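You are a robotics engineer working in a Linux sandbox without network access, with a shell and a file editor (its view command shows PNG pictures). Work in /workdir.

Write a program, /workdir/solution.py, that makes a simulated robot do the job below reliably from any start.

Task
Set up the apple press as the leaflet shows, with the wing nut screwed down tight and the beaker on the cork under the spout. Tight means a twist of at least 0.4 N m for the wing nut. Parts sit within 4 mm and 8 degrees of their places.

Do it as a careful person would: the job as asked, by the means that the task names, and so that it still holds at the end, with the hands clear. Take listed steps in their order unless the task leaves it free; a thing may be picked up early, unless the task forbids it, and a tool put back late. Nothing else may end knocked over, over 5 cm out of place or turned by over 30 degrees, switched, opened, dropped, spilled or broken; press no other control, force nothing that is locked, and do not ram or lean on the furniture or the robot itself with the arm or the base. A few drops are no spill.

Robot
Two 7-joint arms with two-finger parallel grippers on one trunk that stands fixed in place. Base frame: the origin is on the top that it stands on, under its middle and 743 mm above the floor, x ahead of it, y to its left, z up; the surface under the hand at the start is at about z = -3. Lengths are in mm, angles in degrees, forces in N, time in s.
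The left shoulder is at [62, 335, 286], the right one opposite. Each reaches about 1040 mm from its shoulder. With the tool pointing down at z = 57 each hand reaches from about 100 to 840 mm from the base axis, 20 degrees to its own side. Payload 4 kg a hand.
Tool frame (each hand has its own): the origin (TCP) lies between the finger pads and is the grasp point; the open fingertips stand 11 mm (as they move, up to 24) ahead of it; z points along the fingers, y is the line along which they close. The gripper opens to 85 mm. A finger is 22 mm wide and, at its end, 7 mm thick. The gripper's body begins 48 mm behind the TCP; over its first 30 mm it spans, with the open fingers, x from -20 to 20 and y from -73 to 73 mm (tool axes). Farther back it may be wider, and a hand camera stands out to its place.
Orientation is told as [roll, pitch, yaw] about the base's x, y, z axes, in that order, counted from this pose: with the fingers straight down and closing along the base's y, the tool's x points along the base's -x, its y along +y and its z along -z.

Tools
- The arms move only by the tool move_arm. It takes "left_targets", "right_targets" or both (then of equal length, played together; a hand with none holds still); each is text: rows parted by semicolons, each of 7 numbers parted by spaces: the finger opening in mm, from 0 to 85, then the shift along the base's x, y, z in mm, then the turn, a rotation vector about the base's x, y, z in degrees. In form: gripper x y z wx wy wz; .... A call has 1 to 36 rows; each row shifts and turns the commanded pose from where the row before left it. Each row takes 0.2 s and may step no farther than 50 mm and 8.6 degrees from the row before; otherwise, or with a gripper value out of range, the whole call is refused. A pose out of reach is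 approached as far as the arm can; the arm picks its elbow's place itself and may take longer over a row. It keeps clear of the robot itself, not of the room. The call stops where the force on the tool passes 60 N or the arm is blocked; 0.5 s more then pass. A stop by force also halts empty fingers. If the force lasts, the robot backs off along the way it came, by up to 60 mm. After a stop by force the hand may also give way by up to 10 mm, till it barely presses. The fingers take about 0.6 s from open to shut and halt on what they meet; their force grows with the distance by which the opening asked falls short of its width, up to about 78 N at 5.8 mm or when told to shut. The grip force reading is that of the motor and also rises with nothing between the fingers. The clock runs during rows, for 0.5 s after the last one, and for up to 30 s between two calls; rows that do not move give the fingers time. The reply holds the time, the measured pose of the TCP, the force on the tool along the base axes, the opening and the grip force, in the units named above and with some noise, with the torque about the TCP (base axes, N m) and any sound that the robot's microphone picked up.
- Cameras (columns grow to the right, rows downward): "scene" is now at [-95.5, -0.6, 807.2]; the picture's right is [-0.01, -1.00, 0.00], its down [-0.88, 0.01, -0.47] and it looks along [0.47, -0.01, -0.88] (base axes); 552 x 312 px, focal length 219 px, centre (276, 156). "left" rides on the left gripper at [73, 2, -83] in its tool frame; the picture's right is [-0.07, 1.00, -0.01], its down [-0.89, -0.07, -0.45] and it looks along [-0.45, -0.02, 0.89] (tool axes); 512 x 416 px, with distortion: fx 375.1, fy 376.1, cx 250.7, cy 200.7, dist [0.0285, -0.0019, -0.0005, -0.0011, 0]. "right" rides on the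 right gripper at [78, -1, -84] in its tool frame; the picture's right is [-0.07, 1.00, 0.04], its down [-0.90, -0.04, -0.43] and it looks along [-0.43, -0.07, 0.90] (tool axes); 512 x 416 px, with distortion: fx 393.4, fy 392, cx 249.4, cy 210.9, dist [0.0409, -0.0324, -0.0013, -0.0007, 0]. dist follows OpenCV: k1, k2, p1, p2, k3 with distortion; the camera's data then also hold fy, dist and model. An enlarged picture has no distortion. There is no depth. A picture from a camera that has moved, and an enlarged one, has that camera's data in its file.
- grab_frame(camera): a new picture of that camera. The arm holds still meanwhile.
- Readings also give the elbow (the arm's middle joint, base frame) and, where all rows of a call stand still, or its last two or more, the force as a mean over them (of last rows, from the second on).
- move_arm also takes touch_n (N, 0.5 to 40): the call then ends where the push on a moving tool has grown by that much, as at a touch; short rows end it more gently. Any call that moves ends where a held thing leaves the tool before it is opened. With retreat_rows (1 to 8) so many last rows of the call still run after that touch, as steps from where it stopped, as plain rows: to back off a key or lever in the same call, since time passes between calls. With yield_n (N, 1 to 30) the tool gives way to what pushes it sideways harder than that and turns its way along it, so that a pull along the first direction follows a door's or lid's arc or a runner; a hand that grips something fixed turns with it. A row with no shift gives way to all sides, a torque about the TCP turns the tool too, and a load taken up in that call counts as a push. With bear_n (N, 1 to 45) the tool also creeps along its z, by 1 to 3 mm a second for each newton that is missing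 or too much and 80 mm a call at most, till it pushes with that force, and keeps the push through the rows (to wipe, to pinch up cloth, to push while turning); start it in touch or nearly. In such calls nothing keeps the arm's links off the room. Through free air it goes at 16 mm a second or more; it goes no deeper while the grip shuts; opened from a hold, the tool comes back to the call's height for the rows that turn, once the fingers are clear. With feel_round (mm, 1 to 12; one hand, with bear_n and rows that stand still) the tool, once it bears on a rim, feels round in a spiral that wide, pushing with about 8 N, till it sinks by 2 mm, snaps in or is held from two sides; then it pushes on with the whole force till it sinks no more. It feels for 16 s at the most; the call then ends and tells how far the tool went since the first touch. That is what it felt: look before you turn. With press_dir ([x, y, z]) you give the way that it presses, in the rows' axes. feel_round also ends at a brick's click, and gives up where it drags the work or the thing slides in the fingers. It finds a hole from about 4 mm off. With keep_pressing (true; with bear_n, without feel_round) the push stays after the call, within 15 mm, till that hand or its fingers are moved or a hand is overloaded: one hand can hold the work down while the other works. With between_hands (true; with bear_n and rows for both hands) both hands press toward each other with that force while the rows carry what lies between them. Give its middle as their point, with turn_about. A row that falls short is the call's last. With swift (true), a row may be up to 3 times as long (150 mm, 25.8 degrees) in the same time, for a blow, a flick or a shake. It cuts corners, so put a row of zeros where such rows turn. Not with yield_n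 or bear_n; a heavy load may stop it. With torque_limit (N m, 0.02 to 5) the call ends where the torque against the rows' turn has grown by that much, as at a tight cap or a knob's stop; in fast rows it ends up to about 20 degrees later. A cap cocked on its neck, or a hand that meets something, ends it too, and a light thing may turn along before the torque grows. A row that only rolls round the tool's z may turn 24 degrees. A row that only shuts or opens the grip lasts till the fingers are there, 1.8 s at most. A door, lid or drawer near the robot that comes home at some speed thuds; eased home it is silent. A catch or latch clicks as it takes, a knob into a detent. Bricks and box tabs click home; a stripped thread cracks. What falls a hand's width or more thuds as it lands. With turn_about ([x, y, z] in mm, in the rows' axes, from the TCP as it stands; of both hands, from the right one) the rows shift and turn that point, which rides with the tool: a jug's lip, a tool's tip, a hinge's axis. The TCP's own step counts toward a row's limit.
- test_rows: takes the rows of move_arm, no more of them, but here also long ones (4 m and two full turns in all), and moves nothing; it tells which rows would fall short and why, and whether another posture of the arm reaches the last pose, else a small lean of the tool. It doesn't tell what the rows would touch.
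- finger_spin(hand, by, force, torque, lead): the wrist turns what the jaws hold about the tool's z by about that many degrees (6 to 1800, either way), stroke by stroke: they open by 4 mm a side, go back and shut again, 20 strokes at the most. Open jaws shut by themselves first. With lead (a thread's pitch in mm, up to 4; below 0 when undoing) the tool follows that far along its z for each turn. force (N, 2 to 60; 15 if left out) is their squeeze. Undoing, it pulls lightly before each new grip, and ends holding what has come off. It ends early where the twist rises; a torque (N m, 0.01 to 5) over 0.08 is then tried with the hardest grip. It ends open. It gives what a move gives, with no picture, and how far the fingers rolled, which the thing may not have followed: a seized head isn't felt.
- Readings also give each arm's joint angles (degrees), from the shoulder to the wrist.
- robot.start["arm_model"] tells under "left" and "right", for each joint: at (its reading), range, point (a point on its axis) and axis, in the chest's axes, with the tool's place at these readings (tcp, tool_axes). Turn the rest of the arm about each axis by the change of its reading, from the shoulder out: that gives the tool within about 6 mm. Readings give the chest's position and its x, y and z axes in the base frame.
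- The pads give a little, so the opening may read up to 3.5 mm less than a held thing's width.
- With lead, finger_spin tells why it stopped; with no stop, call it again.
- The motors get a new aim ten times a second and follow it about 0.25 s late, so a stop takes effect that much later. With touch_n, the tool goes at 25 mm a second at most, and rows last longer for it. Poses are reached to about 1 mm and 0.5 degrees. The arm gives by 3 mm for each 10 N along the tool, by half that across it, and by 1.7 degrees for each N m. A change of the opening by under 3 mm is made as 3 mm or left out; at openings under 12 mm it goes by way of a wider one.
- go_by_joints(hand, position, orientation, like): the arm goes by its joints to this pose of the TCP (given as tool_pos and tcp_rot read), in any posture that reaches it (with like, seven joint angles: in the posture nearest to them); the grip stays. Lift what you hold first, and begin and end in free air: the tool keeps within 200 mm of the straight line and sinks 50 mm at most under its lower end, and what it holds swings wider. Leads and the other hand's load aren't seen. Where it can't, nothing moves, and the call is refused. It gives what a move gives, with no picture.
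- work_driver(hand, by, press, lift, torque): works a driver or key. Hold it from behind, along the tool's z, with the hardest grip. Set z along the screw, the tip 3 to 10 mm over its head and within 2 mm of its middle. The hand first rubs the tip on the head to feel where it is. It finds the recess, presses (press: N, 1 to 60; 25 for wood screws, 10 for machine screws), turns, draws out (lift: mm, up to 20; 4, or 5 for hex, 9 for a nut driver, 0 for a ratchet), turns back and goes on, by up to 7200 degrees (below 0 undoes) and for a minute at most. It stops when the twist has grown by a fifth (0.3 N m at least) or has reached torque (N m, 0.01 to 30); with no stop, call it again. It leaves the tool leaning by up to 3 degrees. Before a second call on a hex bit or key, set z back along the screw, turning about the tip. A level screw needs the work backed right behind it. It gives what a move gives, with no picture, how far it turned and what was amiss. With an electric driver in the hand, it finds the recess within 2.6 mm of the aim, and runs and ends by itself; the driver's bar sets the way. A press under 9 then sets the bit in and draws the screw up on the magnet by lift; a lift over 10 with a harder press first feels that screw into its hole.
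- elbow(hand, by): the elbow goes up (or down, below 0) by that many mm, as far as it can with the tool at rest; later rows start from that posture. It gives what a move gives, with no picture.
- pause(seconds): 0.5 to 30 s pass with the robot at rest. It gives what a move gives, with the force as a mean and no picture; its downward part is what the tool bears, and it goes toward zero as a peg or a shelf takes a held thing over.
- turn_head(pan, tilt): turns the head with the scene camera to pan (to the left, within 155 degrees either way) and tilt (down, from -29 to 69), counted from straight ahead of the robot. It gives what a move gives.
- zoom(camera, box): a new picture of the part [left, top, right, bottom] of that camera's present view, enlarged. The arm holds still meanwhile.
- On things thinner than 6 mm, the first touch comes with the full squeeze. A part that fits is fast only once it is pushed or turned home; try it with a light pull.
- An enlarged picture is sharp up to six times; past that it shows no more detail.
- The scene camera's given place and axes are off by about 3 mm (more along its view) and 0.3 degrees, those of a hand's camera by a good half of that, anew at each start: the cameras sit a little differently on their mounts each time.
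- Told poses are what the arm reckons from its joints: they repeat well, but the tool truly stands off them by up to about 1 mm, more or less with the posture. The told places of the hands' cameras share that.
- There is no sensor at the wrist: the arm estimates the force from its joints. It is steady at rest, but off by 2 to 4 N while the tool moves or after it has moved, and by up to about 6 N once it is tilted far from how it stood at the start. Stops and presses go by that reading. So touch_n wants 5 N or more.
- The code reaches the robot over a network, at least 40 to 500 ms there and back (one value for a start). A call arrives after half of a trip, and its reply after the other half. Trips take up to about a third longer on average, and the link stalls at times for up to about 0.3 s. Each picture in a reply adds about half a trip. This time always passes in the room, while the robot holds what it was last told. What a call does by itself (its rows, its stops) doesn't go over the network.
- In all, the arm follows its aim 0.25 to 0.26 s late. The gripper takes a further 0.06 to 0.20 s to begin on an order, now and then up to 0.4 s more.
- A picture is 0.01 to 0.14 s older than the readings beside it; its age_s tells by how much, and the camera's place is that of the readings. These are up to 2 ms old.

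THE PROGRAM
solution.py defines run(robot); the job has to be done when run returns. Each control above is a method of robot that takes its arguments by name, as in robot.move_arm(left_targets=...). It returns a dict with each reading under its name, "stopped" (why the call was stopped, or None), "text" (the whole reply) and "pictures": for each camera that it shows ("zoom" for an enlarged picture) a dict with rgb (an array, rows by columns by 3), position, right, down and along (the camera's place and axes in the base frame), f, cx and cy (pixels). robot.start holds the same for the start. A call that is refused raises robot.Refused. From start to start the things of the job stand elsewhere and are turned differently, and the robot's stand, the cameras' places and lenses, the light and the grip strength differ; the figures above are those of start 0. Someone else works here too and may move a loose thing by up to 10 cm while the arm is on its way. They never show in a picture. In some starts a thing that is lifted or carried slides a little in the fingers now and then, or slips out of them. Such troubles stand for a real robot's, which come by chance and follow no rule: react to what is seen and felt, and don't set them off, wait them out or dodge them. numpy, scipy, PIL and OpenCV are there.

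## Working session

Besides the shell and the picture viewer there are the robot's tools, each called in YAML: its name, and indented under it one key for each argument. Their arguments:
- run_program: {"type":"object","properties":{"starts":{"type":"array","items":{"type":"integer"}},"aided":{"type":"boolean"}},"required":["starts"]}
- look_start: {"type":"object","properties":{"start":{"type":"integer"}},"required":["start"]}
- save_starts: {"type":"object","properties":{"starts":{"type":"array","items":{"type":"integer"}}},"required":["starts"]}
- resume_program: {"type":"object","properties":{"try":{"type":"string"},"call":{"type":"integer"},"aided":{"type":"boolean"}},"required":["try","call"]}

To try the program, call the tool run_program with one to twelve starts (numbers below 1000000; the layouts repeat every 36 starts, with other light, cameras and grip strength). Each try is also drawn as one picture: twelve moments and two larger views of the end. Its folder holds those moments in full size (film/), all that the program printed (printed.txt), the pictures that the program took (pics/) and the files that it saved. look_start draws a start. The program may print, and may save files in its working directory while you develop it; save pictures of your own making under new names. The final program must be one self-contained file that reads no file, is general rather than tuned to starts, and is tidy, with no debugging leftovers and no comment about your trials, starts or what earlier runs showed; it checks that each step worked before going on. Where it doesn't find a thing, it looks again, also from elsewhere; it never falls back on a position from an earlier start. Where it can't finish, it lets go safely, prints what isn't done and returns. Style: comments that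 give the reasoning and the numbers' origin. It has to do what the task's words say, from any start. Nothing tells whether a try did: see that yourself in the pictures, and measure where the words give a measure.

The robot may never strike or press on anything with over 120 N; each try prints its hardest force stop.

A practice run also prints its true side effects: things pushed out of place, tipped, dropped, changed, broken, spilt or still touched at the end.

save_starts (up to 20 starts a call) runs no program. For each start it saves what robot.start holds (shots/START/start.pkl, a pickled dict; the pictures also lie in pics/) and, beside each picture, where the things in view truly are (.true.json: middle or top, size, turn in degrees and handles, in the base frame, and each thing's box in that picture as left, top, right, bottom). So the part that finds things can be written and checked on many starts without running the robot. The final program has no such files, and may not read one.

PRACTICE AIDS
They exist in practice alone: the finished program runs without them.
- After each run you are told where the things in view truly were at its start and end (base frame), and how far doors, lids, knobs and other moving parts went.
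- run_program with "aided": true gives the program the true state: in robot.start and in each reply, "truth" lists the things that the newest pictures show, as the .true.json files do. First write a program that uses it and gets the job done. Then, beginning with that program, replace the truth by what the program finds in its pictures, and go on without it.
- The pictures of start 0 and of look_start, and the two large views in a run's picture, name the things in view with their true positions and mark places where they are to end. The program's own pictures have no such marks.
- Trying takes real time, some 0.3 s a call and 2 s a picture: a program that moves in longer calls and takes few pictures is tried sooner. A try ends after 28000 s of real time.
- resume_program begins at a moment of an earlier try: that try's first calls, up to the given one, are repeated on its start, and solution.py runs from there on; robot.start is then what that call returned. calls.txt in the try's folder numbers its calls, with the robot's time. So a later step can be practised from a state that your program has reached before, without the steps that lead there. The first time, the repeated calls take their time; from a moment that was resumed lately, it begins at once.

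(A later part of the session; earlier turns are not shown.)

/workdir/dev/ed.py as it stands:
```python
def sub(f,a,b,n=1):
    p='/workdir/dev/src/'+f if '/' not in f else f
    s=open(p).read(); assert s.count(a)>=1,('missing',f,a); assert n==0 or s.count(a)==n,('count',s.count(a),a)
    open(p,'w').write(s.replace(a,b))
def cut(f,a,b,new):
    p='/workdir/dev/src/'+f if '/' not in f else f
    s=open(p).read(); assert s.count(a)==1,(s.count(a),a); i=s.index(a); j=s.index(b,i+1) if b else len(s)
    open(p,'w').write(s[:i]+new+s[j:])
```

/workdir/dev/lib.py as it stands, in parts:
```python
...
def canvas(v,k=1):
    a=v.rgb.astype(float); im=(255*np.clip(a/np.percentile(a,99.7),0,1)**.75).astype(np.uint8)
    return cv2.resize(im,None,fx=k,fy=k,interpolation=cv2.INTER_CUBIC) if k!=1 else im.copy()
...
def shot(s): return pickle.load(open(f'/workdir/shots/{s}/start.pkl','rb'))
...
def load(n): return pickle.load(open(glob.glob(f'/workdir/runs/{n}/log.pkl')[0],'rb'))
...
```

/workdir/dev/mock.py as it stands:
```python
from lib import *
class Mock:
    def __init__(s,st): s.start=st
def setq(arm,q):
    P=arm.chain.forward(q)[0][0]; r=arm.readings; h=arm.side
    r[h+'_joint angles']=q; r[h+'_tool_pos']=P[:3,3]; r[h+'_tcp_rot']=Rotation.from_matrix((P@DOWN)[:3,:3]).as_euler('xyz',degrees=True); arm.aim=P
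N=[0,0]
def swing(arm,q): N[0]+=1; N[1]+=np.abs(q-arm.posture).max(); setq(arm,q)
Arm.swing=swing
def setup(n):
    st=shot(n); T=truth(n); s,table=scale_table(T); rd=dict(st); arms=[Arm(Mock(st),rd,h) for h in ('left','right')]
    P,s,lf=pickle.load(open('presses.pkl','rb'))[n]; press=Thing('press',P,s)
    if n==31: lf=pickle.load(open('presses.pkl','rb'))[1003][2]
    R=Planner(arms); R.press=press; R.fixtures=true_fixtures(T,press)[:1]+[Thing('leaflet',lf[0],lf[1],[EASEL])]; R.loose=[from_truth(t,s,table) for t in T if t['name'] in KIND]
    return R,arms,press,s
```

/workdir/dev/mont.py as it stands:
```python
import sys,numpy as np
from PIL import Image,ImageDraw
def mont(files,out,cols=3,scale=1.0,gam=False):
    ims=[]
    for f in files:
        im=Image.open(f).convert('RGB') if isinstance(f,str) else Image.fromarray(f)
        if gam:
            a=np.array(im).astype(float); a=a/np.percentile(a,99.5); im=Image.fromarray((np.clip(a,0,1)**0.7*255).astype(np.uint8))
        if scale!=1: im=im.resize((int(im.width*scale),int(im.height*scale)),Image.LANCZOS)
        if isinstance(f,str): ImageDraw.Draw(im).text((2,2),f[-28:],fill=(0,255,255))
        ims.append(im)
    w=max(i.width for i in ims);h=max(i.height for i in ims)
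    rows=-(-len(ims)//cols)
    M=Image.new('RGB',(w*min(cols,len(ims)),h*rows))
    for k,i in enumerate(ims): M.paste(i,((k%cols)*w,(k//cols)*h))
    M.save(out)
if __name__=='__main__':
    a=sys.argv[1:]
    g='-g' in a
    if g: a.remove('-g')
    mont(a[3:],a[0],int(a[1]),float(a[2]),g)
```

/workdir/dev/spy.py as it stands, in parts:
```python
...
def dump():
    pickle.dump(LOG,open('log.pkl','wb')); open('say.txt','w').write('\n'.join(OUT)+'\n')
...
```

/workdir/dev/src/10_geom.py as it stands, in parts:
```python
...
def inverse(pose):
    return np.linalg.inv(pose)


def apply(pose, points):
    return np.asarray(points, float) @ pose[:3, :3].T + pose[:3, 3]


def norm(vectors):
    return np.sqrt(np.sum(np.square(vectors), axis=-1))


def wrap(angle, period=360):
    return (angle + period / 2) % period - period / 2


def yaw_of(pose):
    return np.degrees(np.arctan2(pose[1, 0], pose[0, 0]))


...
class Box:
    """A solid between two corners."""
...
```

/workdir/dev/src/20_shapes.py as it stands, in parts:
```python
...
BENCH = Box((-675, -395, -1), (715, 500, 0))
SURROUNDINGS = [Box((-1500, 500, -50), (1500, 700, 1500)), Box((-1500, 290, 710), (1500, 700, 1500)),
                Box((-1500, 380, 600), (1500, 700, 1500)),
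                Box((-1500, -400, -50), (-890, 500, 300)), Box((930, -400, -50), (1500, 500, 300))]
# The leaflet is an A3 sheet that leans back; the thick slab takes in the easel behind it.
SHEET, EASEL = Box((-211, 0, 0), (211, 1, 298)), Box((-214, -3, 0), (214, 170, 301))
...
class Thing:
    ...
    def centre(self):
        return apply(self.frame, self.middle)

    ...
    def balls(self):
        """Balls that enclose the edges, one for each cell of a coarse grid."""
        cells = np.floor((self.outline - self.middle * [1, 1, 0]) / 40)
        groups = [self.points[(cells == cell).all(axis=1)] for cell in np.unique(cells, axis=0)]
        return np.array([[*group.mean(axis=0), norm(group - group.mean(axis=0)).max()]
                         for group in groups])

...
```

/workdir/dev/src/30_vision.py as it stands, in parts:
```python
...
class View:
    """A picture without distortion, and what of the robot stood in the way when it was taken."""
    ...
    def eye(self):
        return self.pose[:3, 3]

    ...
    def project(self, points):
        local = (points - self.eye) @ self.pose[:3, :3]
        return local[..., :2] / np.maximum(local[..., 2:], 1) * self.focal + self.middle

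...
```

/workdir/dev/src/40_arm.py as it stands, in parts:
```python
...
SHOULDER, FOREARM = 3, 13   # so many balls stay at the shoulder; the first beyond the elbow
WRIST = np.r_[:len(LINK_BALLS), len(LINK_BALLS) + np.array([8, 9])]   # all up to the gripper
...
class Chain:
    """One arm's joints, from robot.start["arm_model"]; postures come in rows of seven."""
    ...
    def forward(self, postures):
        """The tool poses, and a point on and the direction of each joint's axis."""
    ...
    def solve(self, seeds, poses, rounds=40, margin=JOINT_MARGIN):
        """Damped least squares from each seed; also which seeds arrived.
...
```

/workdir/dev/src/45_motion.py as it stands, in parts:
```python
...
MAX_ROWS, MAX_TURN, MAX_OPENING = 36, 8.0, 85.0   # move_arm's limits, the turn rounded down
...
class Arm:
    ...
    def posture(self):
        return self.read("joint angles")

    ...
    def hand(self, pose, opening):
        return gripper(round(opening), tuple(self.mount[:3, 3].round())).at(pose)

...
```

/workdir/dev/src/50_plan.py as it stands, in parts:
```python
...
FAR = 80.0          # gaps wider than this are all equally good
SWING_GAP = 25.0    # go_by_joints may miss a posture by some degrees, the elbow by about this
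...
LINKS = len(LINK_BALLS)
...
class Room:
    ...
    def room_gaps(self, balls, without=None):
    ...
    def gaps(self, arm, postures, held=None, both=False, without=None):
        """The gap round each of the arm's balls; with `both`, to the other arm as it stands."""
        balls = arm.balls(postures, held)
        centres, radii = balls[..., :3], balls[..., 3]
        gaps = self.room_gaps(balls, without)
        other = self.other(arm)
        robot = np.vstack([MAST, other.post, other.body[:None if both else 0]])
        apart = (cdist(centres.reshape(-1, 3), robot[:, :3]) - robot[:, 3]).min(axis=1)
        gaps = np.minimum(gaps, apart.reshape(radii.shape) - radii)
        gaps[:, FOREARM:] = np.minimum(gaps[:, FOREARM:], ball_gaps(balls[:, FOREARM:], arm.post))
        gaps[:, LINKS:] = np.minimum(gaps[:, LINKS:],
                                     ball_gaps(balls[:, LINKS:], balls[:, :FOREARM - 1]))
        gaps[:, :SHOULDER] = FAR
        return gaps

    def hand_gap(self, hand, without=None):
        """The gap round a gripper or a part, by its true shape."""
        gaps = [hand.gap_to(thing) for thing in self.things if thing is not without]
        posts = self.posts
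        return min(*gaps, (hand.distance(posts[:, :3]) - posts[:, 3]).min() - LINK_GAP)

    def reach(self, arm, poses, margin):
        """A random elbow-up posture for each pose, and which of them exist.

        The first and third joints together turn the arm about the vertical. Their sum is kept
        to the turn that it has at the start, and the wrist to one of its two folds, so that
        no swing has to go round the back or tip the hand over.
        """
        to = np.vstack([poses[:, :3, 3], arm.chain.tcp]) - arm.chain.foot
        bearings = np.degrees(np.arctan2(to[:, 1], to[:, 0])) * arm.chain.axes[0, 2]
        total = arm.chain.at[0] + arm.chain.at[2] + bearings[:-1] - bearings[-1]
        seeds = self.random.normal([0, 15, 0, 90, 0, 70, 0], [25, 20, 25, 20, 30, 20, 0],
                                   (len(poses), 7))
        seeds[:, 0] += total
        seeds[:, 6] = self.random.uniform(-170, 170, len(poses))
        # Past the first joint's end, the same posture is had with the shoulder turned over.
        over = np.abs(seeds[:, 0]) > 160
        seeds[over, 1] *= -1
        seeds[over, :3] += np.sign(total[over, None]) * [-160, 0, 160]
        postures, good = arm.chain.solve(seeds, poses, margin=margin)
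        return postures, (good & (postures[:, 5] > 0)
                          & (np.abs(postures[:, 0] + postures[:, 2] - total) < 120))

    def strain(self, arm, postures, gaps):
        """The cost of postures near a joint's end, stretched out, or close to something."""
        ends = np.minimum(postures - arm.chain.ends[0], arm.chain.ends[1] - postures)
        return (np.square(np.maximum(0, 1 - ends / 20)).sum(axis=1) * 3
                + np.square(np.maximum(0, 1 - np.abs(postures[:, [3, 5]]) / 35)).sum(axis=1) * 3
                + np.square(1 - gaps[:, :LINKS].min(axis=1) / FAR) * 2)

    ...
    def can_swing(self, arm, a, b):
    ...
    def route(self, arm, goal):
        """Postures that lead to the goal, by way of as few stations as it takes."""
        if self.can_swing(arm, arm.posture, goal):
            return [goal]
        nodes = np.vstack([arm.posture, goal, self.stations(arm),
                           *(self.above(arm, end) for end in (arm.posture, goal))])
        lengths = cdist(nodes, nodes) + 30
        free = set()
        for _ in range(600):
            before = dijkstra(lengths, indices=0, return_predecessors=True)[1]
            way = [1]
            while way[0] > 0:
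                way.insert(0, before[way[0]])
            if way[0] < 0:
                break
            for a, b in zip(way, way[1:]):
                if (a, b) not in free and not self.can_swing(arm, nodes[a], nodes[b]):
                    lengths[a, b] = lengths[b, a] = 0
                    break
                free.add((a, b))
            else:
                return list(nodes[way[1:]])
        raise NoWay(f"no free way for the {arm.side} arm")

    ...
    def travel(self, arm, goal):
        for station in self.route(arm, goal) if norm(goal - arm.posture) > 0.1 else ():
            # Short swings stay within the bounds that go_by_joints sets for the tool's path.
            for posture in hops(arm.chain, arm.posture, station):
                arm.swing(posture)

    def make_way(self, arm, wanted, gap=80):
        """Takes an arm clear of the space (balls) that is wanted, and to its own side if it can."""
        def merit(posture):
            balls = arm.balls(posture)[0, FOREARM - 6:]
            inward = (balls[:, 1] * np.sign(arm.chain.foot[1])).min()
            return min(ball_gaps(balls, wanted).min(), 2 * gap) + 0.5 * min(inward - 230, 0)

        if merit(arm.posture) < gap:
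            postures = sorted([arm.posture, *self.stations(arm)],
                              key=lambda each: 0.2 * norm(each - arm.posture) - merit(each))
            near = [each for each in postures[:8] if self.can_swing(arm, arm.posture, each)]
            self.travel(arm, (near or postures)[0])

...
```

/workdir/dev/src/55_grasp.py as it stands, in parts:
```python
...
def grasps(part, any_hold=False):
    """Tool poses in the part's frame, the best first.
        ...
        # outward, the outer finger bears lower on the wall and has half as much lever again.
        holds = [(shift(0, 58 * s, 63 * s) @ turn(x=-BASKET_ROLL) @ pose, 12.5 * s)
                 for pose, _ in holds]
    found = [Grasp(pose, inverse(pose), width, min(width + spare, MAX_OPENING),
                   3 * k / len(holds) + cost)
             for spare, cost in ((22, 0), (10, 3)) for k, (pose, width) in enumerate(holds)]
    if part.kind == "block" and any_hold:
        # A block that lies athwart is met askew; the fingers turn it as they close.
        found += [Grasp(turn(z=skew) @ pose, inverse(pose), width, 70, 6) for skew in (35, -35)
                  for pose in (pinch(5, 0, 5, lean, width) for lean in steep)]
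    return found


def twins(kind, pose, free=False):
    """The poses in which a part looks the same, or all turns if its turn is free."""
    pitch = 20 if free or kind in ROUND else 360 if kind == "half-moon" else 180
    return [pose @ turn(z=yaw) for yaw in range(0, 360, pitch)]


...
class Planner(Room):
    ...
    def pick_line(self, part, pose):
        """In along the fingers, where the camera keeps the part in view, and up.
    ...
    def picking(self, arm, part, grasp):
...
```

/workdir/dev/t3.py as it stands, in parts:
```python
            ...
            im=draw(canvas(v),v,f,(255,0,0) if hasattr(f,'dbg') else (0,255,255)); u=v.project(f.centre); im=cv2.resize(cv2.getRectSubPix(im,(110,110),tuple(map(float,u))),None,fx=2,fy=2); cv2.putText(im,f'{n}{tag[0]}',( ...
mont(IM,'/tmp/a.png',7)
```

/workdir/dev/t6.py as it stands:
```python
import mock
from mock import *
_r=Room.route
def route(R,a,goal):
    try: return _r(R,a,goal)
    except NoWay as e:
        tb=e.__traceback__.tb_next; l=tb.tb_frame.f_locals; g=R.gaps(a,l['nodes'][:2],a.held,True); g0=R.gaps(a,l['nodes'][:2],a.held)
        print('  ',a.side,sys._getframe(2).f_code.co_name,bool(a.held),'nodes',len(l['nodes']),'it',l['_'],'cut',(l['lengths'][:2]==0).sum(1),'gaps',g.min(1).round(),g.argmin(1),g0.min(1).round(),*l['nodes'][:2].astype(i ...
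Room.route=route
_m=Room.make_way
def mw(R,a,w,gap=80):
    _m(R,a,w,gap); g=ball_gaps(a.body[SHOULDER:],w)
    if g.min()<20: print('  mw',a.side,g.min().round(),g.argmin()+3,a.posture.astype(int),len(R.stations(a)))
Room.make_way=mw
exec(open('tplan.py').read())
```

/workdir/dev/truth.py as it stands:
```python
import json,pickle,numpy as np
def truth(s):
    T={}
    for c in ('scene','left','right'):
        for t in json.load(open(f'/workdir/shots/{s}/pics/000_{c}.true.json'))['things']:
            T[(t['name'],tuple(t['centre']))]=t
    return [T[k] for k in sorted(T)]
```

```bash
cd /workdir/dev && python3 - <<'E'
from ed import *
sub('50_plan.py','''        gaps[:, :SHOULDER] = FAR
        return gaps''','''        # The nearer to the shoulder, the less a ball strays, and the less of a gap it needs.
        gaps[:, :SHOULDER] = FAR
        gaps[:, SHOULDER:SHOULDER + 7] += np.linspace(40, 0, 7)
        return np.minimum(gaps, FAR)''')
sub('50_plan.py','lengths = cdist(nodes, nodes) + 30','lengths = cdist(nodes, nodes) ** 2 + 90 ** 2   # short swings are more often free')
sub('50_plan.py','''                return list(nodes[way[1:]])
''','''                for k in range(len(way) - 2, 0, -1):
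                    if self.can_swing(arm, nodes[way[k - 1]], nodes[way[k + 1]]):
                        del way[k]
                return list(nodes[way[1:]])
''')
sub('50_plan.py','''            near = [each for each in postures[:8] if self.can_swing(arm, arm.posture, each)]
            self.travel(arm, (near or postures)[0])''','''            near = (each for each in postures
                    if merit(each) > min(gap, merit(postures[0]) - 20)
                    and self.can_swing(arm, arm.posture, each))
            self.travel(arm, next(near, postures[0]))''')
sub('50_plan.py','''                + np.square(1 - gaps[:, :LINKS]''','''                + np.square(np.sin(np.radians(postures[:, 1:3])).prod(axis=1)) * 4
                + np.square(1 - gaps[:, :LINKS]''')
sub('50_plan.py',"stretched out, or close to something","stretched, elbow out, or close to something")
E
cat > t7.py <<'E'
from mock import *
for n,kind,at in ((11,'block',(924,32)),(5,'wing nut',(60,-206)),(31,'half-moon',(13,-119))):
    R,arms,press,s=setup(n); p=[p for p in R.loose if p.kind==kind and norm(p.centre[:2]-at)<10][0]; R.loose=[p]; print(n,yaw_of(p.pose))
    for a in arms:
        o=[]
        for g in grasps(p,True):
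            L=R.picking(a,p,g); hg=max(R.hand_gap(a.hand(t@g.pose,g.wide),p) for t in twins(kind,p.pose))
            ik=sum(R.reach(a,np.array([t@g.pose]*30),5)[1].sum() for t in twins(kind,p.pose))
            o.append('OK%.0f'%L.cost if L else 'h' if hg<1 else 'r' if not ik else '?')
        print(a.side,*o)
E
export OMP_NUM_THREADS=1 OPENBLAS_NUM_THREADS=1; python3 t6.py 47 1003 1007 31 > /tmp/o1 2>&1 & python3 t7.py; wait; cut -c1-200 /tmp/o1 | uniq | head -30
```

```text
11 95.0
left r r r r r r r r r r r r r r r r r r r r r r r r r r r r r r r r r r r r r r r r r r r r r r r r r r r r r r r r r r r r ? r r r r r r r
right r r r r r r r r r r r r r r r r r r r r r r r r r r r r r r r r r r r r r r r r r r r r r r r r r r r r r r r r r r r r r r r r r r r r
5 139.0
left ? ? h ? ? ? ? ? ? ? ? ? h ? ? h ? ? ? ? ? ? ? ? h ? ? ? ? ? ? ? ? ? h ? ? h ? ? ? ? ? ?
right r r h r r ? ? ? r r ? ? h ? ? h r r r ? ? ? r r h r r ? ? ? r r ? ? h ? ? h r r r ? ? ?
31 80.0
left h ? h ? h OK5 h h h h h h h OK5 h OK5 h h h ? h OK7 h OK4 h h h ? h h h h h h h OK4 ? h h h h ? h h h r h h h OK4 OK4 h h ? h ? h h h ? h r h ? h ? h OK5 h h h h h h h OK6 h OK4 h h h ? h OK6 h OK5 h h h ? h h h h h h h OK4 ? h h h h ? h h h r h h h OK4 OK4 h h ? h ? h h h ? h r
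right h r h r h r h h h h h h h r h r h h h r h r h r h h h r h h h h h h h r r h h h h r h h h r h h h r r h h r h r h h h r h r h r h r h r h h h h h h h r h r h h h r h r h r h h h r h h h h h h h r r h h h h r h h h r h h h r r h h r h r h h h r h r
  mw left 13.0 6 [-137  -30 -121   87  -26   76 -151] 12
  mw left 13.0 10 [-137  -30 -121   87  -26   76 -151] 9
   left make_way False nodes 22 it 98 cut [17  6] gaps [42. 38.] [19  3] [42. 38.] [-137  -30 -121   87  -26   76 -151] [-167  -53   51  121   38   96 -142] other [523  11 303]
   left make_way False nodes 34 it 279 cut [23 13] gaps [42. 39.] [19 23] [42. 39.] [-137  -30 -121   87  -26   76 -151] [-163  -48   44  122   32   94 -167] other [ 628 -270  340]
   left make_way False nodes 20 it 101 cut [13  9] gaps [42. 41.] [19  3] [42. 41.] [-137  -30 -121   87  -26   76 -151] [-161  -42   39  106   26  107   90] other [ 628 -270  340]
47 dr0.0 ba0.0 ha0.6 ha0.3 **block the arms cannot pass each other [586. 149.]** bl0.0 bl0.0 R6.0/12 bl0.0 pr0.0 wi0.0 be0.0 hops 45 cpu 26
  mw left -5.0 7 [-119  -37  -78  112  -37   78 -128] 27
  mw left -5.0 7 [-119  -37  -78  112  -37   78 -128] 30
   left make_way False nodes 33 it 32 cut [32  1] gaps [-11.  49.] [17 11] [-11.  49.] [-119  -37  -78  112  -37   78 -128] [-140  -37 -128   67  -28   87    0] other [ 338 -164  416]
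   left make_way False nodes 29 it 28 cut [28  1] gaps [-11.  38.] [17 28] [-11.  38.] [-119  -37  -78  112  -37   78 -128] [-126  -36   55  116   29   86 -140] other [ 338 -164  416]
   left make_way False nodes 26 it 25 cut [25  1] gaps [-11.  65.] [17 11] [-11.  65.] [-119  -37  -78  112  -37   78 -128] [-132  -36 -123   64  -29   92 -102] other [ 274 -230  206]
   left make_way False nodes 35 it 34 cut [34  1] gaps [-11.  38.] [17 11] [-11.  38.] [-119  -37  -78  112  -37   78 -128] [  4 -63 -52 113 -48 109 129] other [ 249 -431  340]
   left make_way False nodes 43 it 453 cut [37 17] gaps [-11.  42.] [17 16] [-11.  42.] [-119  -37  -78  112  -37   78 -128] [-28 -63 -77  72 -67 109 -63] other [ 249 -431  340]
   left approach False nodes 48 it 420 cut [41 11] gaps [-11.  46.] [17 26] [-11.  46.] [-119  -37  -78  112  -37   78 -128] [-114  -50  126   84   39   73  154] other [ 240 -811  428]
   left approach False nodes 50 it 49 cut [49  1] gaps [-11.  46.] [17 26] [-11.  46.] [-119  -37  -78  112  -37   78 -128] [-114  -50  126   84   39   73  154] other [ 240 -811  428]
   left approach False nodes 59 it 599 cut [48 17] gaps [-11.  46.] [17 26] [-11.  46.] [-119  -37  -78  112  -37   78 -128] [-114  -50  126   84   39   73  154] other [ 240 -811  428]
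   left make_way False nodes 14 it 40 cut [10  4] gaps [40. 45.] [11 26] [40. 45.] [-133  -33 -123   75  -27   84  -66] [-22 -57 -45 124 -37 100 -73] other [362 -29 268]
   left make_way False nodes 42 it 374 cut [38 12] gaps [42. 57.] [11 26] [42. 57.] [-39 -36 -48 101 -27 103 167] [-11 -63 -73  79 -64 109 -98] other [800  21 135]
   left make_way False nodes 35 it 259 cut [31 10] gaps [42. 43.] [11 23] [42. 43.] [-39 -36 -48 101 -27 103 167] [-128  -36   53  107   28   95   26] other [ 623 -368  481]
  mw left 16.0 21 [-39 -36 -48 101 -27 103 167] 39
   left make_way False nodes 5 it 4 cut [4 1] gaps [42. 47.] [11 26] [42. 47.] [-39 -36 -48 101 -27 103 167] [ -14  -63  -73   79  -65  109 -101] other [216 111 117]
   left make_way False nodes 56 it 599 cut [30 31] gaps [49. 59.] [22 23] [49. 59.] [-114  -37 -131   57  -27   94   -3] [-153  -53   42  114   34  106   75] other [ 420 -452  470]
   left make_way False nodes 58 it 599 cut [33 27] gaps [49. 46.] [22 26] [49. 46.] [-114  -37 -131   57  -27   94   -3] [-166  -66   48  120   46  109  159] other [ 420 -452  470]
   left make_way False nodes 57 it 599 cut [33 22] gaps [49. 45.] [22 18] [49. 45.] [-114  -37 -131   57  -27   94   -3] [-126  -39   49  109   29   97  141] other [ 420 -452  470]
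   left make_way False nodes 60 it 599 cut [42 31] gaps [29. 40.] [22 23] [29. 40.] [-114  -37 -131   57  -27   94   -3] [-150  -49   54   99   40  109   82] other [ 420 -452  470]
1003 **drain board the arms cannot pass each other [363. 211.]** **basket the arms cannot pass each other [ 320. -278.]** **half-moon the arms cannot pass each other [  13. -119.]** ha0.1 bl0.0 bl0.0 
1007 dr0.0 ba0.0 ha0.0 ha0.0 bl1.0 bl0.0 bl0.0 bl0.0 pr0.0 R0.4/2 wi0.0 be0.0 hops 45 cpu 11
   left make_way False nodes 5 it 6 cut [3 2] gaps [22. 55.] [11 11] [22. 55.] [-89 -24 -93  86 155 -91  -5] [  -4  -63  -70   86  -62  109 -123] other [355 208 145]
   left make_way False nodes 38 it 351 cut [29 14] gaps [22. 57.] [11 11] [22. 57.] [-89 -24 -93  86 155 -91  -5] [-15 -57 -79  70 -61 109 -80] other [ 531 -312  279]
  mw left 1.0 23 [-89 -24 -93  86 155 -91  -5] 41
```

```bash
cd /workdir/dev && python3 - <<'E'
from ed import *
cut('50_plan.py','    def reach','    def strain','''    def reach(self, arm, poses, margin):
        """A random elbow-up posture for each pose, and which of them exist.

        The wrist keeps to one of its two folds, so that no swing has to tip the hand over.
        """
        to = poses[:, :3, 3] - arm.chain.foot
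        seeds = self.random.normal([0, 15, 0, 90, 0, 70, 0], [10, 30, 50, 20, 30, 20, 0],
                                   (len(poses), 7))
        # The first joint turns the arm toward the pose, and the third one turns it back.
        seeds[:, 0] += np.degrees(np.arctan2(to[:, 1], to[:, 0])) * arm.chain.axes[0, 2] + seeds[:, 2]
        seeds[:, 6] = self.random.uniform(-170, 170, len(poses))
        postures, good = arm.chain.solve(seeds, poses, margin=margin)
        # The shoulder can be turned over without a change of shape: take the nearer reading.
        over = postures * [1, -1, 1, 1, 1, 1, 1]
        over[:, [0, 2]] = wrap(over[:, [0, 2]] + 180)
        nearer = ((norm(over - arm.posture) < norm(postures - arm.posture))
                  & (np.abs(over[:, :3]).max(axis=1) < 160))
        postures[nearer] = over[nearer]
        return postures, good & (postures[:, 5] > 0)

''')
sub('55_grasp.py','''width, 70, 6) for skew in (35, -35)
                  for pose in (pinch(5, 0, 5, lean, width) for lean in steep)]''','''width, MAX_OPENING, 6)
                  for skew in (47, -47)
                  for pose in (pinch(14, 0, 7, lean, width) for lean in (8, -40, -55, -62))]''')
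E
export OMP_NUM_THREADS=1 OPENBLAS_NUM_THREADS=1; python3 t6.py 47 1003 1007 31 11 > /tmp/o1 2>&1 & python3 t7.py | head -6; wait; cut -c1-200 /tmp/o1 | uniq | head -24; python3 -c "
from lib import *
st=shot(0)
for h in ('left','right'):
    c=Chain(st,h); print(c.axes[0],c.forward([[0,0,0,90,0,90,0],[30,0,0,90,0,90,0],[30,0,30,90,0,90,0]])[0][:,:3,3]-c.foot)"
```

```text
11 95.0
left r r r r r r r r r r r r r r r r r r r r r r r r r r r r r r r r r r r r r r r r r r r r r r r r r r r r r r r OK1 OK3 ? r r r r
right r r r r r r r r r r r r r r r r r r r r r r r r r r r r r r r r r r r r r r r r r r r r r r r r r r r r r r r r r r r r OK1 OK1
5 139.0
left ? ? h ? ? ? ? ? ? ? ? ? h ? ? h ? ? ? ? ? ? ? ? h ? ? ? ? ? ? ? ? ? h ? ? h ? ? ? ? ? ?
right r r h r r ? ? ? r r ? ? h ? ? h r r r ? ? ? r r h r r ? ? ? r r ? ? h ? ? h r r r ? ? ?
  mw left 5.0 22 [-121  -26 -118   66  -23   98  -44] 4
   left approach False nodes 64 it 599 cut [32 27] gaps [38. 39.] [11  3] [38. 39.] [ -40  -33  -51  124  -25   79 -167] [  8  59  -5  58 -28  29  49] other [ 553 -450  376]
   left approach False nodes 67 it 599 cut [37 29] gaps [38. 39.] [11  3] [38. 39.] [ -40  -33  -51  124  -25   79 -167] [  8  59  -5  58 -28  29  49] other [ 553 -450  376]
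   left approach False nodes 61 it 599 cut [28 29] gaps [38. 39.] [11  3] [38. 39.] [ -40  -33  -51  124  -25   79 -167] [  8  59  -5  58 -28  29  49] other [ 553 -450  376]
   left approach False nodes 47 it 546 cut [21 26] gaps [43. 33.] [3 3] [43. 33.] [-67 -28 -62 122 -26  74  -7] [22 69 -1 21  1 88 24] other [ 403 -281  366]
   left approach False nodes 59 it 599 cut [31 25] gaps [43. 33.] [3 3] [43. 33.] [-67 -28 -62 122 -26  74  -7] [22 69 -1 21  1 88 24] other [ 403 -281  366]
   left approach False nodes 60 it 599 cut [32 27] gaps [43. 33.] [3 3] [43. 33.] [-67 -28 -62 122 -26  74  -7] [22 69 -1 21  1 88 24] other [ 403 -281  366]
47 dr0.0 ba0.0 ha0.6 ha0.3 bl0.0 bl0.0 bl0.0 R6.0/10 **block the arms cannot pass each other [924.  32.]** pr0.0 **wing nut the arms cannot pass each other [714.  57.]** be0.0 hops 41 cpu 33
   left approach False nodes 30 it 223 cut [22 12] gaps [-11.  35.] [17 21] [-11.  35.] [-119  -37  -78  112  -37   78 -128] [36 51  8 76  3 89 15] other [ 338 -164  416]
   left approach False nodes 28 it 27 cut [27  1] gaps [-11.  35.] [17 21] [-11.  35.] [-119  -37  -78  112  -37   78 -128] [36 51  8 76  3 89 15] other [ 338 -164  416]
   left approach False nodes 34 it 287 cut [27 14] gaps [-11.  35.] [17 21] [-11.  35.] [-119  -37  -78  112  -37   78 -128] [36 51  8 76  3 89 15] other [ 338 -164  416]
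   left approach False nodes 54 it 599 cut [25 23] gaps [45. 18.] [17 26] [45. 33.] [-110  -28  -98   93  -28   82 -167] [ 89  36 -13  65   8  87  -1] other [ 373 -553  310]
   left approach False nodes 49 it 512 cut [36 15] gaps [45. 18.] [17 26] [45. 33.] [-110  -28  -98   93  -28   82 -167] [ 89  36 -13  65   8  87  -1] other [ 373 -553  310]
   left approach False nodes 62 it 599 cut [31 21] gaps [45. 18.] [17 26] [45. 33.] [-110  -28  -98   93  -28   82 -167] [ 89  36 -13  65   8  87  -1] other [ 373 -553  310]
  mw left -41.0 26 [-110  -28  -98   93  -28   82 -167] 46
   right approach False nodes 134 it 207 cut [  3 133] gaps [80. 26.] [ 0 13] [80. 38.] [ 92 -51  71  94  48 101   4] [ 52  49 -18  75   6  80 158] other [526 179 295]
   right approach False nodes 134 it 135 cut [  1 133] gaps [80. 26.] [ 0 13] [80. 38.] [ 92 -51  71  94  48 101   4] [ 52  49 -18  75   6  80 158] other [526 179 295]
   left approach False nodes 58 it 599 cut [31 22] gaps [50. 38.] [11 21] [50. 38.] [ -44  -36  -56  102  -29   98 -167] [  32   68    0   25    6   91 -126] other [ 482 -363  306]
   left approach False nodes 51 it 599 cut [34 21] gaps [50. 38.] [11 21] [50. 38.] [ -44  -36  -56  102  -29   98 -167] [  32   68    0   25    6   91 -126] other [ 482 -363  306]
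   left approach False nodes 57 it 599 cut [31 25] gaps [50. 38.] [11 21] [50. 38.] [ -44  -36  -56  102  -29   98 -167] [  32   68    0   25    6   91 -126] other [ 482 -363  306]
   left approach False nodes 53 it 599 cut [47 22] gaps [45. 39.] [23 22] [45. 39.] [-26 -61 -35 123 -32 109  47] [67 39  2 86 -2 54 45] other [ 459 -517  319]
   left approach False nodes 55 it 54 cut [54  1] gaps [45. 39.] [23 22] [45. 39.] [-26 -61 -35 123 -32 109  47] [67 39  2 86 -2 54 45] other [ 459 -517  319]
   left approach False nodes 62 it 599 cut [40 24] gaps [45. 39.] [23 22] [45. 39.] [-26 -61 -35 123 -32 109  47] [67 39  2 86 -2 54 45] other [ 459 -517  319]
   left make_way False nodes 11 it 24 cut [8 3] gaps [45. 55.] [23 11] [45. 55.] [-26 -61 -35 123 -32 109  47] [ -31  -39 -141   63  -23   84   35] other [287 111 116]
[ 0.  0. -1.] [[ 314.47   -1.42  397.08]
 [ 271.63 -158.46  397.08]
 [ 320.33   -3.02  397.08]]
[0. 0. 1.] [[314.35   1.26 397.13]
 [271.6  158.26 397.13]
 [320.25   2.83 397.13]]
```

```bash
cd /workdir && cat > solution.py <<'E'
import pickle
def run(robot):
    L=[]
    for pan,tilt in ((90,15),(45,15),(0,10)):
        robot.turn_head(pan=pan,tilt=tilt); L.append(robot.grab_frame(camera='scene')['pictures']['scene'])
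    pickle.dump({'pics':L,'start':robot.start},open('log.pkl','wb'))
E
```

```text
(no output)
```

run_program:
  starts: [11,31,10]
  aided: true

```text
start 11: the program ran to its end; ended at 7 s after 6 calls; force stops 0; side effects: none; picture: runs/015_start11/film.png
truly, at the start (base frame, mm): drain board middle [340.0, 266.0, 10.0], turned -109.0 degrees; press basket middle [415.0, -216.0, 35.0], turned -128.0 degrees; half-moon plate middle [76.0, 144.0, 11.0], turned -95.0 degrees; half-moon plate middle [140.0, -9.0, 11.0], turned 72.0 degrees; notched block middle [766.0, -214.0, 9.0], turned -19.0 degrees; notched block middle [608.0, -144.0, 9.0], turned -51.0 degrees; notched block middle [924.0, 32.0, 9.0], turned 95.0 degrees; notched block middle [586.0, 149.0, 9.0], turned 87.0 degrees; pressure plate middle [234.0, -61.0, 9.0], turned 9.0 degrees; enamel beaker middle [727.0, -67.0, 25.0], turned -36.0 degrees; wing nut middle [714.0, 57.0, 11.0], turned 133.0 degrees
truly, at the end (base frame, mm): drain board middle [340.0, 266.0, 10.0], turned -109.0 degrees; press basket middle [415.0, -216.0, 35.0], turned -128.0 degrees; notched block middle [766.0, -214.0, 9.0], turned -19.0 degrees; notched block middle [608.0, -144.0, 9.0], turned -51.0 degrees; notched block middle [924.0, 32.0, 9.0], turned 95.0 degrees; notched block middle [586.0, 149.0, 9.0], turned 87.0 degrees; pressure plate middle [234.0, -61.0, 9.0], turned 9.0 degrees; enamel beaker middle [727.0, -67.0, 25.0], turned -36.0 degrees; wing nut middle [714.0, 57.0, 11.0], turned 133.0 degrees

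start 31: the program ran to its end; ended at 6 s after 6 calls; force stops 0; side effects: none; picture: runs/015_start31/film.png
truly, at the start (base frame, mm): drain board middle [363.0, 211.0, 6.0], turned -165.0 degrees; press basket middle [320.0, -278.0, 32.0], turned -173.0 degrees; half-moon plate middle [13.0, -119.0, 7.0], turned 80.0 degrees; half-moon plate middle [195.0, 22.0, 7.0], turned -131.0 degrees; notched block middle [506.0, 63.0, 5.0], turned 18.0 degrees; notched block middle [693.0, -299.0, 5.0], turned -114.0 degrees; notched block middle [650.0, 34.0, 5.0], turned -86.0 degrees; notched block middle [783.0, 13.0, 5.0], turned -155.0 degrees; pressure plate middle [270.0, -150.0, 5.0], turned -90.0 degrees; enamel beaker middle [778.0, -81.0, 22.0], turned 9.0 degrees; wing nut middle [906.0, -31.0, 7.0], turned -5.0 degrees
truly, at the end (base frame, mm): drain board middle [363.0, 211.0, 6.0], turned -165.0 degrees; press basket middle [320.0, -278.0, 32.0], turned -173.0 degrees; half-moon plate middle [195.0, 22.0, 7.0], turned -131.0 degrees; notched block middle [506.0, 63.0, 5.0], turned 18.0 degrees; notched block middle [693.0, -299.0, 5.0], turned -114.0 degrees; notched block middle [650.0, 34.0, 5.0], turned -86.0 degrees; notched block middle [783.0, 13.0, 5.0], turned -155.0 degrees; pressure plate middle [270.0, -150.0, 5.0], turned -90.0 degrees; enamel beaker middle [778.0, -81.0, 22.0], turned 9.0 degrees; wing nut middle [906.0, -31.0, 7.0], turned -5.0 degrees

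start 10: the program ran to its end; ended at 5 s after 6 calls; force stops 0; side effects: none; picture: runs/015_start10/film.png
truly, at the start (base frame, mm): drain board middle [467.0, 550.0, 4.0], turned 179.0 degrees; press basket middle [-3.0, 512.0, 27.0], turned 173.0 degrees; half-moon plate middle [61.0, 648.0, 5.0], turned -67.0 degrees; half-moon plate middle [456.0, 815.0, 5.0], turned -2.0 degrees; notched block middle [269.0, 47.0, 3.0], turned -81.0 degrees; notched block middle [282.0, 150.0, 3.0], turned -14.0 degrees; notched block middle [379.0, -9.0, 3.0], turned -58.0 degrees; notched block middle [111.0, 181.0, 3.0], turned -91.0 degrees; pressure plate middle [265.0, 729.0, 3.0], turned -32.0 degrees; enamel beaker middle [405.0, 83.0, 18.0], turned 55.0 degrees; wing nut middle [429.0, 270.0, 5.0], turned -90.0 degrees; press leaflet middle [610.0, 88.0, 125.0], turned -90.0 degrees
truly, at the end (base frame, mm): drain board middle [467.0, 550.0, 4.0], turned 179.0 degrees; half-moon plate middle [456.0, 815.0, 5.0], turned -2.0 degrees; notched block middle [269.0, 47.0, 3.0], turned -81.0 degrees; notched block middle [282.0, 150.0, 3.0], turned -14.0 degrees; notched block middle [379.0, -9.0, 3.0], turned -58.0 degrees; pressure plate middle [265.0, 729.0, 3.0], turned -32.0 degrees; enamel beaker middle [405.0, 83.0, 18.0], turned 55.0 degrees; wing nut middle [429.0, 270.0, 5.0], turned -90.0 degrees; press leaflet middle [610.0, 88.0, 125.0], turned -90.0 degrees
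```

```bash
cd /workdir/dev && cat > t8.py <<'E'
from lib import *
C=pickle.load(open('presses.pkl','rb')); ims=[]
for n in (11,31,10):
    L=load(f'015_start{n}'); P=C[n][0]; print(n,[apply(inverse(P),Chain(L['start'],h).foot) for h in ('left','right')])
    for p in L['pics']:
        v=View('scene',p); im=canvas(v,1.15)
        for y,z,c in ((290,710,(255,0,0)),(500,710,(0,0,255)),(500,600,(0,160,0))):
            for x in range(-800,801,100):
                q=apply(P,(x,y,z))
                if (q-v.eye)@v.pose[:3,2]>30:
                    u=tuple((v.project(q)*1.15).astype(int).tolist()); cv2.circle(im,u,2,c,-1)
                    if y==290 and x%200==0: cv2.putText(im,str(x),u,0,.4,c)
        ims.append(im)
mont(ims,'/tmp/a.png',3)
E
python3 t8.py
```

```text
11 [array([-415.31,  345.8 ,    2.  ]), array([-412.22, -314.19,    2.  ])]
31 [array([-380.3 ,  380.45,    5.  ]), array([-359.95, -279.24,    5.  ])]
10 [array([   1.15, -160.55,    7.  ]), array([ 658.94, -214.48,    7.  ])]
```

View /tmp/a.png

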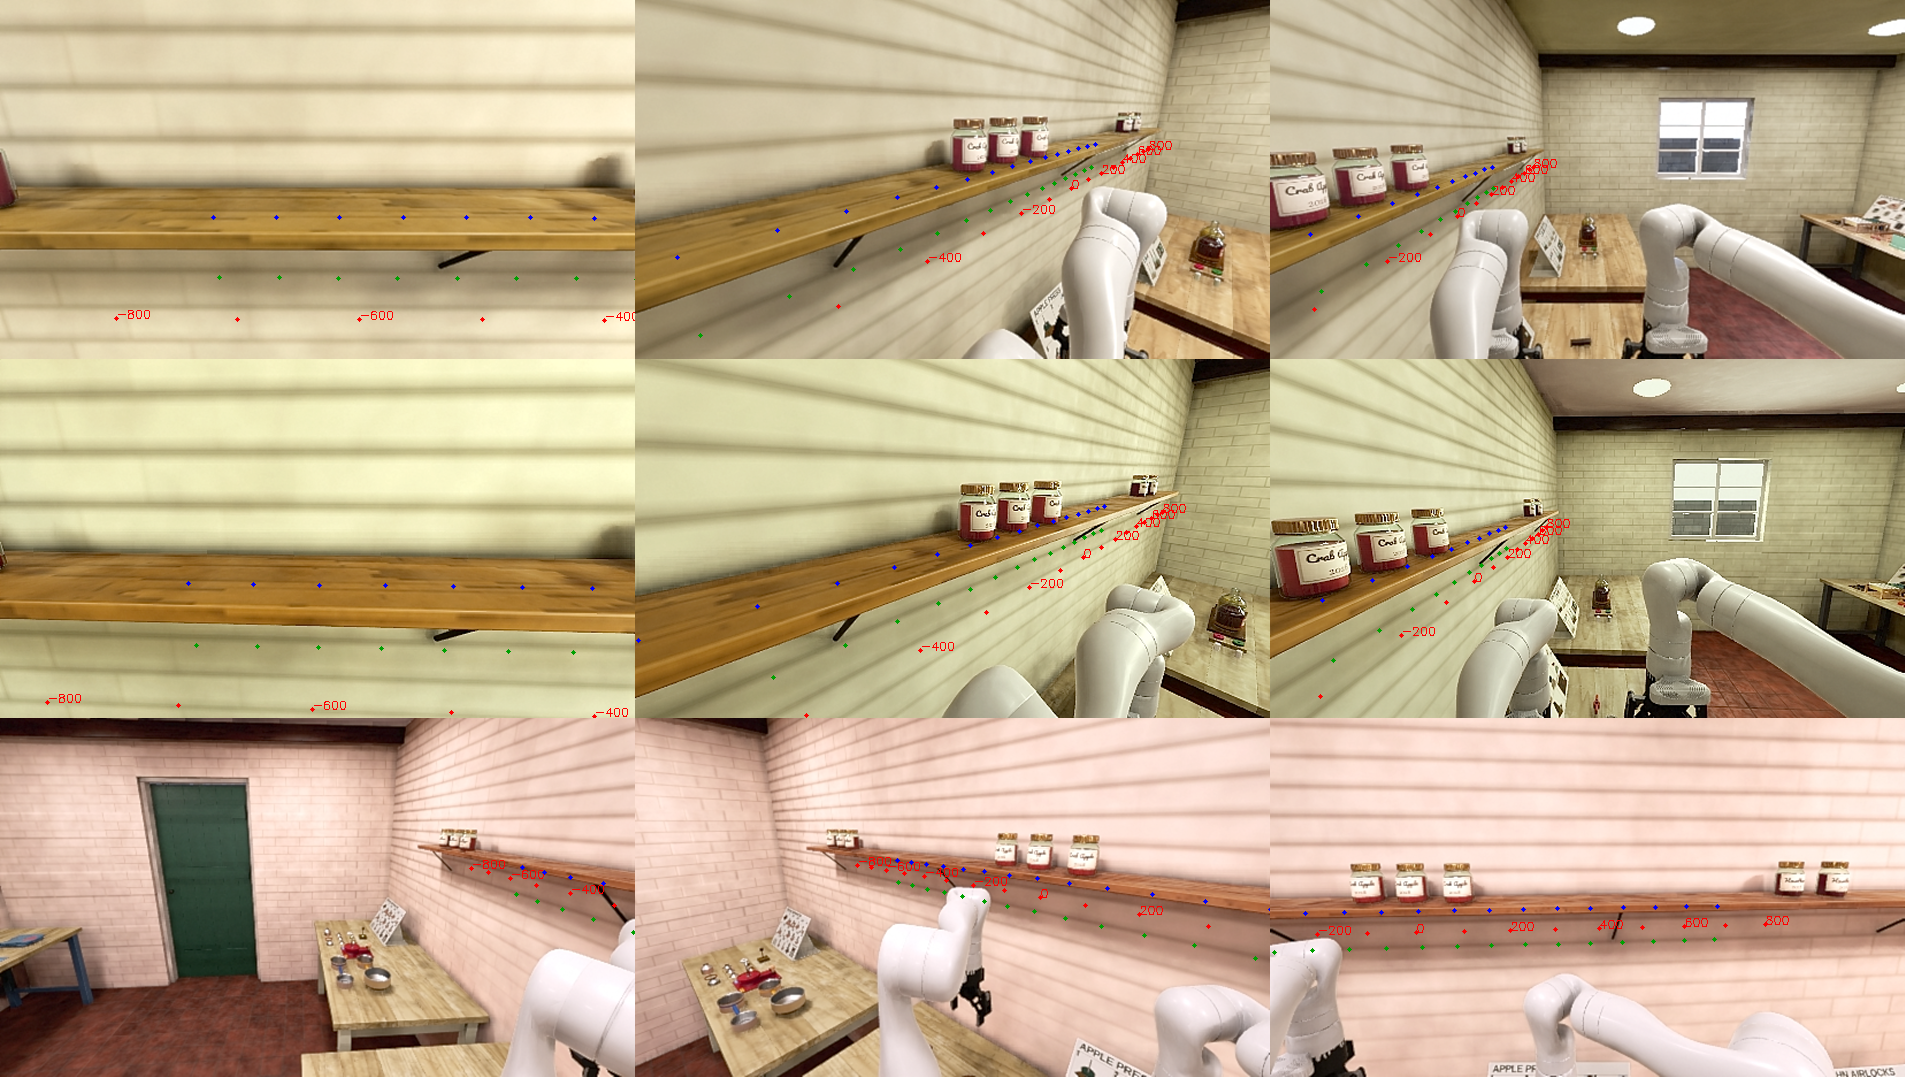

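```bash
cd /workdir/dev && cat > t8.py <<'E'
from lib import *
C=pickle.load(open('presses.pkl','rb'))
def ray(n,k,u):
    v=View('scene',load(f'015_start{n}')['pics'][k]); P=inverse(C[n][0])@v.pose; u=(np.array(u)%[635,359])/1.15
    return P[:3,3],P[:3,:3]@np.r_[(u-v.middle)/v.focal,1]
def tri(*obs,dims=slice(1,3)):
    A=0;b=0
    for o in obs:
        e,d=ray(*o); e=e[dims]; d=d[dims]/norm(d[dims]); M=np.eye(len(d))-np.outer(d,d); A=A+M; b=b+M@e
    return np.linalg.solve(A,b)
print('front low',tri((11,0,(320,249)),(31,0,(320,625)),(10,2,(1560,914))))
print('back top',tri((11,0,(320,189)),(31,0,(320,555)),(10,2,(1560,900))))
print('bracket foot',tri((11,0,(441,267)),(31,0,(436,638)),(10,0,(630,926)),dims=slice(0,3)))
E
python3 t8.py
```

```text
front low [375.45 724.61]
back top [645.33 710.31]
bracket foot [-416.86  511.84  612.45]
```

```bash
cd /workdir/dev && python3 - <<'E'
from ed import *
cut('20_shapes.py','SURROUNDINGS = ','# The leaflet is','''SURROUNDINGS = [*(Box((-1500, y, z), (1500, 700, 1500))
                  for y, z in ((515, -50), (460, 605), (410, 660), (365, 715))),
                Box((-1500, -400, -50), (-890, 500, 300)), Box((930, -400, -50), (1500, 500, 300))]
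''')
sub('50_plan.py','''        postures[nearer] = over[nearer]
''','''        if self.room_gaps(arm.balls(np.zeros(7))[0, SHOULDER + 4:FOREARM]).min() < SWING_GAP:
            # Under the shelf the elbow cannot pass over the top to the other reading.
            nearer = over[:, 1] * arm.posture[1] > 0
            good &= ~nearer | (np.abs(over[:, :3]).max(axis=1) < 170)
        postures[nearer] = over[nearer]
''')
E
cat > t7.py <<'E'
from mock import *
R,arms,press,s=setup(5); p=[p for p in R.loose if p.kind=='wing nut'][0]; R.loose=[p]
for a in arms:
  for k,g in enumerate(grasps(p,True)[:22]):
    for t in twins(p.kind,p.pose):
        if R.hand_gap(a.hand(t@g.pose,g.wide),p)<1: continue
        line=R.pick_line(p.at(t),t@g.pose); o=[]
        for j in (0,2,4):
            q,ok=R.reach(a,np.array([line[j]]*60),5); G=R.gaps(a,q,without=p)[ok]
            if j==2: G=G[:,WRIST]
            o.append((int(G.min(1).max()),int(G[G.min(1).argmax()].argmin())) if len(G) else None)
        if all(o) and min(x[0] for x in o)>-15: print(a.side,k,o,line[0][:3,3].round(),line[4][:3,3].round())
E
export OMP_NUM_THREADS=1 OPENBLAS_NUM_THREADS=1; python3 t6.py 47 1003 83 31 11 > /tmp/o1 2>&1 & python3 t7.py | head -16; wait; cut -c1-170 /tmp/o1 | uniq | head -16
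```

```text
left 0 [(35, 22), (24, 20), (30, 27)] [  60. -149.  113.] [ 60.   0. 348.]
left 1 [(18, 26), (48, 21), (33, 27)] [  52. -142.  114.] [ 62.  18. 379.]
left 3 [(40, 23), (23, 18), (31, 23)] [-59. 126. 352.] [ 56.  42. 411.]
left 4 [(40, 24), (23, 18), (42, 24)] [-59. 126. 352.] [ 56.  42. 411.]
left 5 [(42, 21), (-2, 17), (21, 23)] [-88. 103. 243.] [ 50.  46. 410.]
left 6 [(42, 26), (0, 17), (25, 24)] [-88. 103. 243.] [ 50.  46. 410.]
left 7 [(37, 22), (19, 22), (21, 24)] [-103.   88.  160.] [ 46.  51. 407.]
left 8 [(33, 23), (75, 18), (30, 23)] [ -6.  99. 420.] [ 35.  60. 419.]
left 9 [(24, 17), (75, 17), (33, 18)] [  26. -119.  123.] [  35. -121.  134.]
left 10 [(42, 23), (-4, 17), (26, 23)] [-76. 122. 334.] [ 29.  65. 420.]
left 11 [(42, 24), (0, 17), (26, 24)] [-76. 122. 334.] [ 29.  65. 420.]
left 13 [(37, 26), (3, 17), (27, 24)] [-100.   95.  229.] [ 24.  70. 419.]
left 14 [(42, 22), (7, 21), (11, 24)] [-120.   93.  160.] [ 19.  74. 416.]
left 16 [(40, 26), (17, 20), (33, 23)] [  50. -140.  123.] [ 40.  46. 404.]
left 17 [(36, 23), (40, 18), (36, 23)] [-47. 125. 375.] [ 73.  17. 405.]
left 18 [(36, 24), (40, 18), (35, 18)] [-47. 125. 375.] [ 73. -21. 345.]
47 dr0.0 ba0.0 ha0.6 ha0.3 bl0.0 bl0.0 bl0.0 R6.0/12 bl0.0 pr0.0 wi0.0 be0.0 hops 44 cpu 15
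   left approach False nodes 85 it 599 cut [29 28] gaps [42. 18.] [19 26] [42. 33.] [-122  -21 -104  105  -21   70  -99] [-99 -37 153  66  15  87  -5] other [ 356 -529  2
   left approach False nodes 102 it 599 cut [44 23] gaps [42. 18.] [19 26] [42. 33.] [-122  -21 -104  105  -21   70  -99] [-99 -37 153  66  15  87  -5] other [ 356 -529  
   left approach False nodes 93 it 599 cut [29 31] gaps [42. 18.] [19 26] [42. 33.] [-122  -21 -104  105  -21   70  -99] [-99 -37 153  66  15  87  -5] other [ 356 -529  2
  mw left -18.0 24 [-29 -34 -33 106 -19 103 -92] 13
1003 dr0.0 ba0.0 **half-moon the arms cannot pass each other [  13. -119.]** ha0.1 bl0.0 bl0.0 bl0.0 R2.6/3 bl0.0 pr0.0 R0.7/1 wi0.0 be0.0 hops 54 cpu 27
83 dr0.0 ba0.0 ha0.6 ha0.3 bl0.0 bl0.0 bl0.0 R6.0/10 bl0.0 pr0.0 wi0.0 be0.0 hops 50 cpu 15
   left make_way False nodes 40 it 355 cut [26 31] gaps [80. 39.] [ 0 10] [80. 39.] [-89 -24 -93  86 155 -91  -5] [-86 -18 124 104  16  66 149] other [ 350 -135  435]
   left approach False nodes 92 it 599 cut [33 31] gaps [71. 21.] [19 26] [71. 33.] [-90 -24 -76 116 -25  71 -16] [-101  -37  150   66   16   87   -6] other [ 465 -704  2
   left approach False nodes 92 it 599 cut [40 25] gaps [71. 21.] [19 26] [71. 33.] [-90 -24 -76 116 -25  71 -16] [-101  -37  150   66   16   87   -6] other [ 465 -704  2
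   left approach False nodes 88 it 599 cut [28 35] gaps [71. 21.] [19 26] [71. 33.] [-90 -24 -76 116 -25  71 -16] [-101  -37  150   66   16   87   -6] other [ 465 -704  2
   left make_way False nodes 25 it 156 cut [12 13] gaps [63. 73.] [19 11] [63. 73.] [ -50  -30  -46  112  -21   89 -167] [ -15  -45 -100   64  -46  100  -30] other [303 1
  mw left 14.0 23 [ -43  -25  -41  127  -17   72 -113] 63
31 dr0.0 ba0.0 **half-moon the arms cannot pass each other [  13. -119.]** ha0.1 bl0.0 bl0.0 bl0.0 R2.6/3 bl0.0 pr0.0 R0.7/2 wi0.0 be0.0 hops 64 cpu 31
11 dr0.0 ba0.0 ha0.6 ha0.3 bl0.0 bl0.0 bl0.0 R6.0/10 bl0.0 pr0.0 wi0.0 be0.0 hops 47 cpu 16
```

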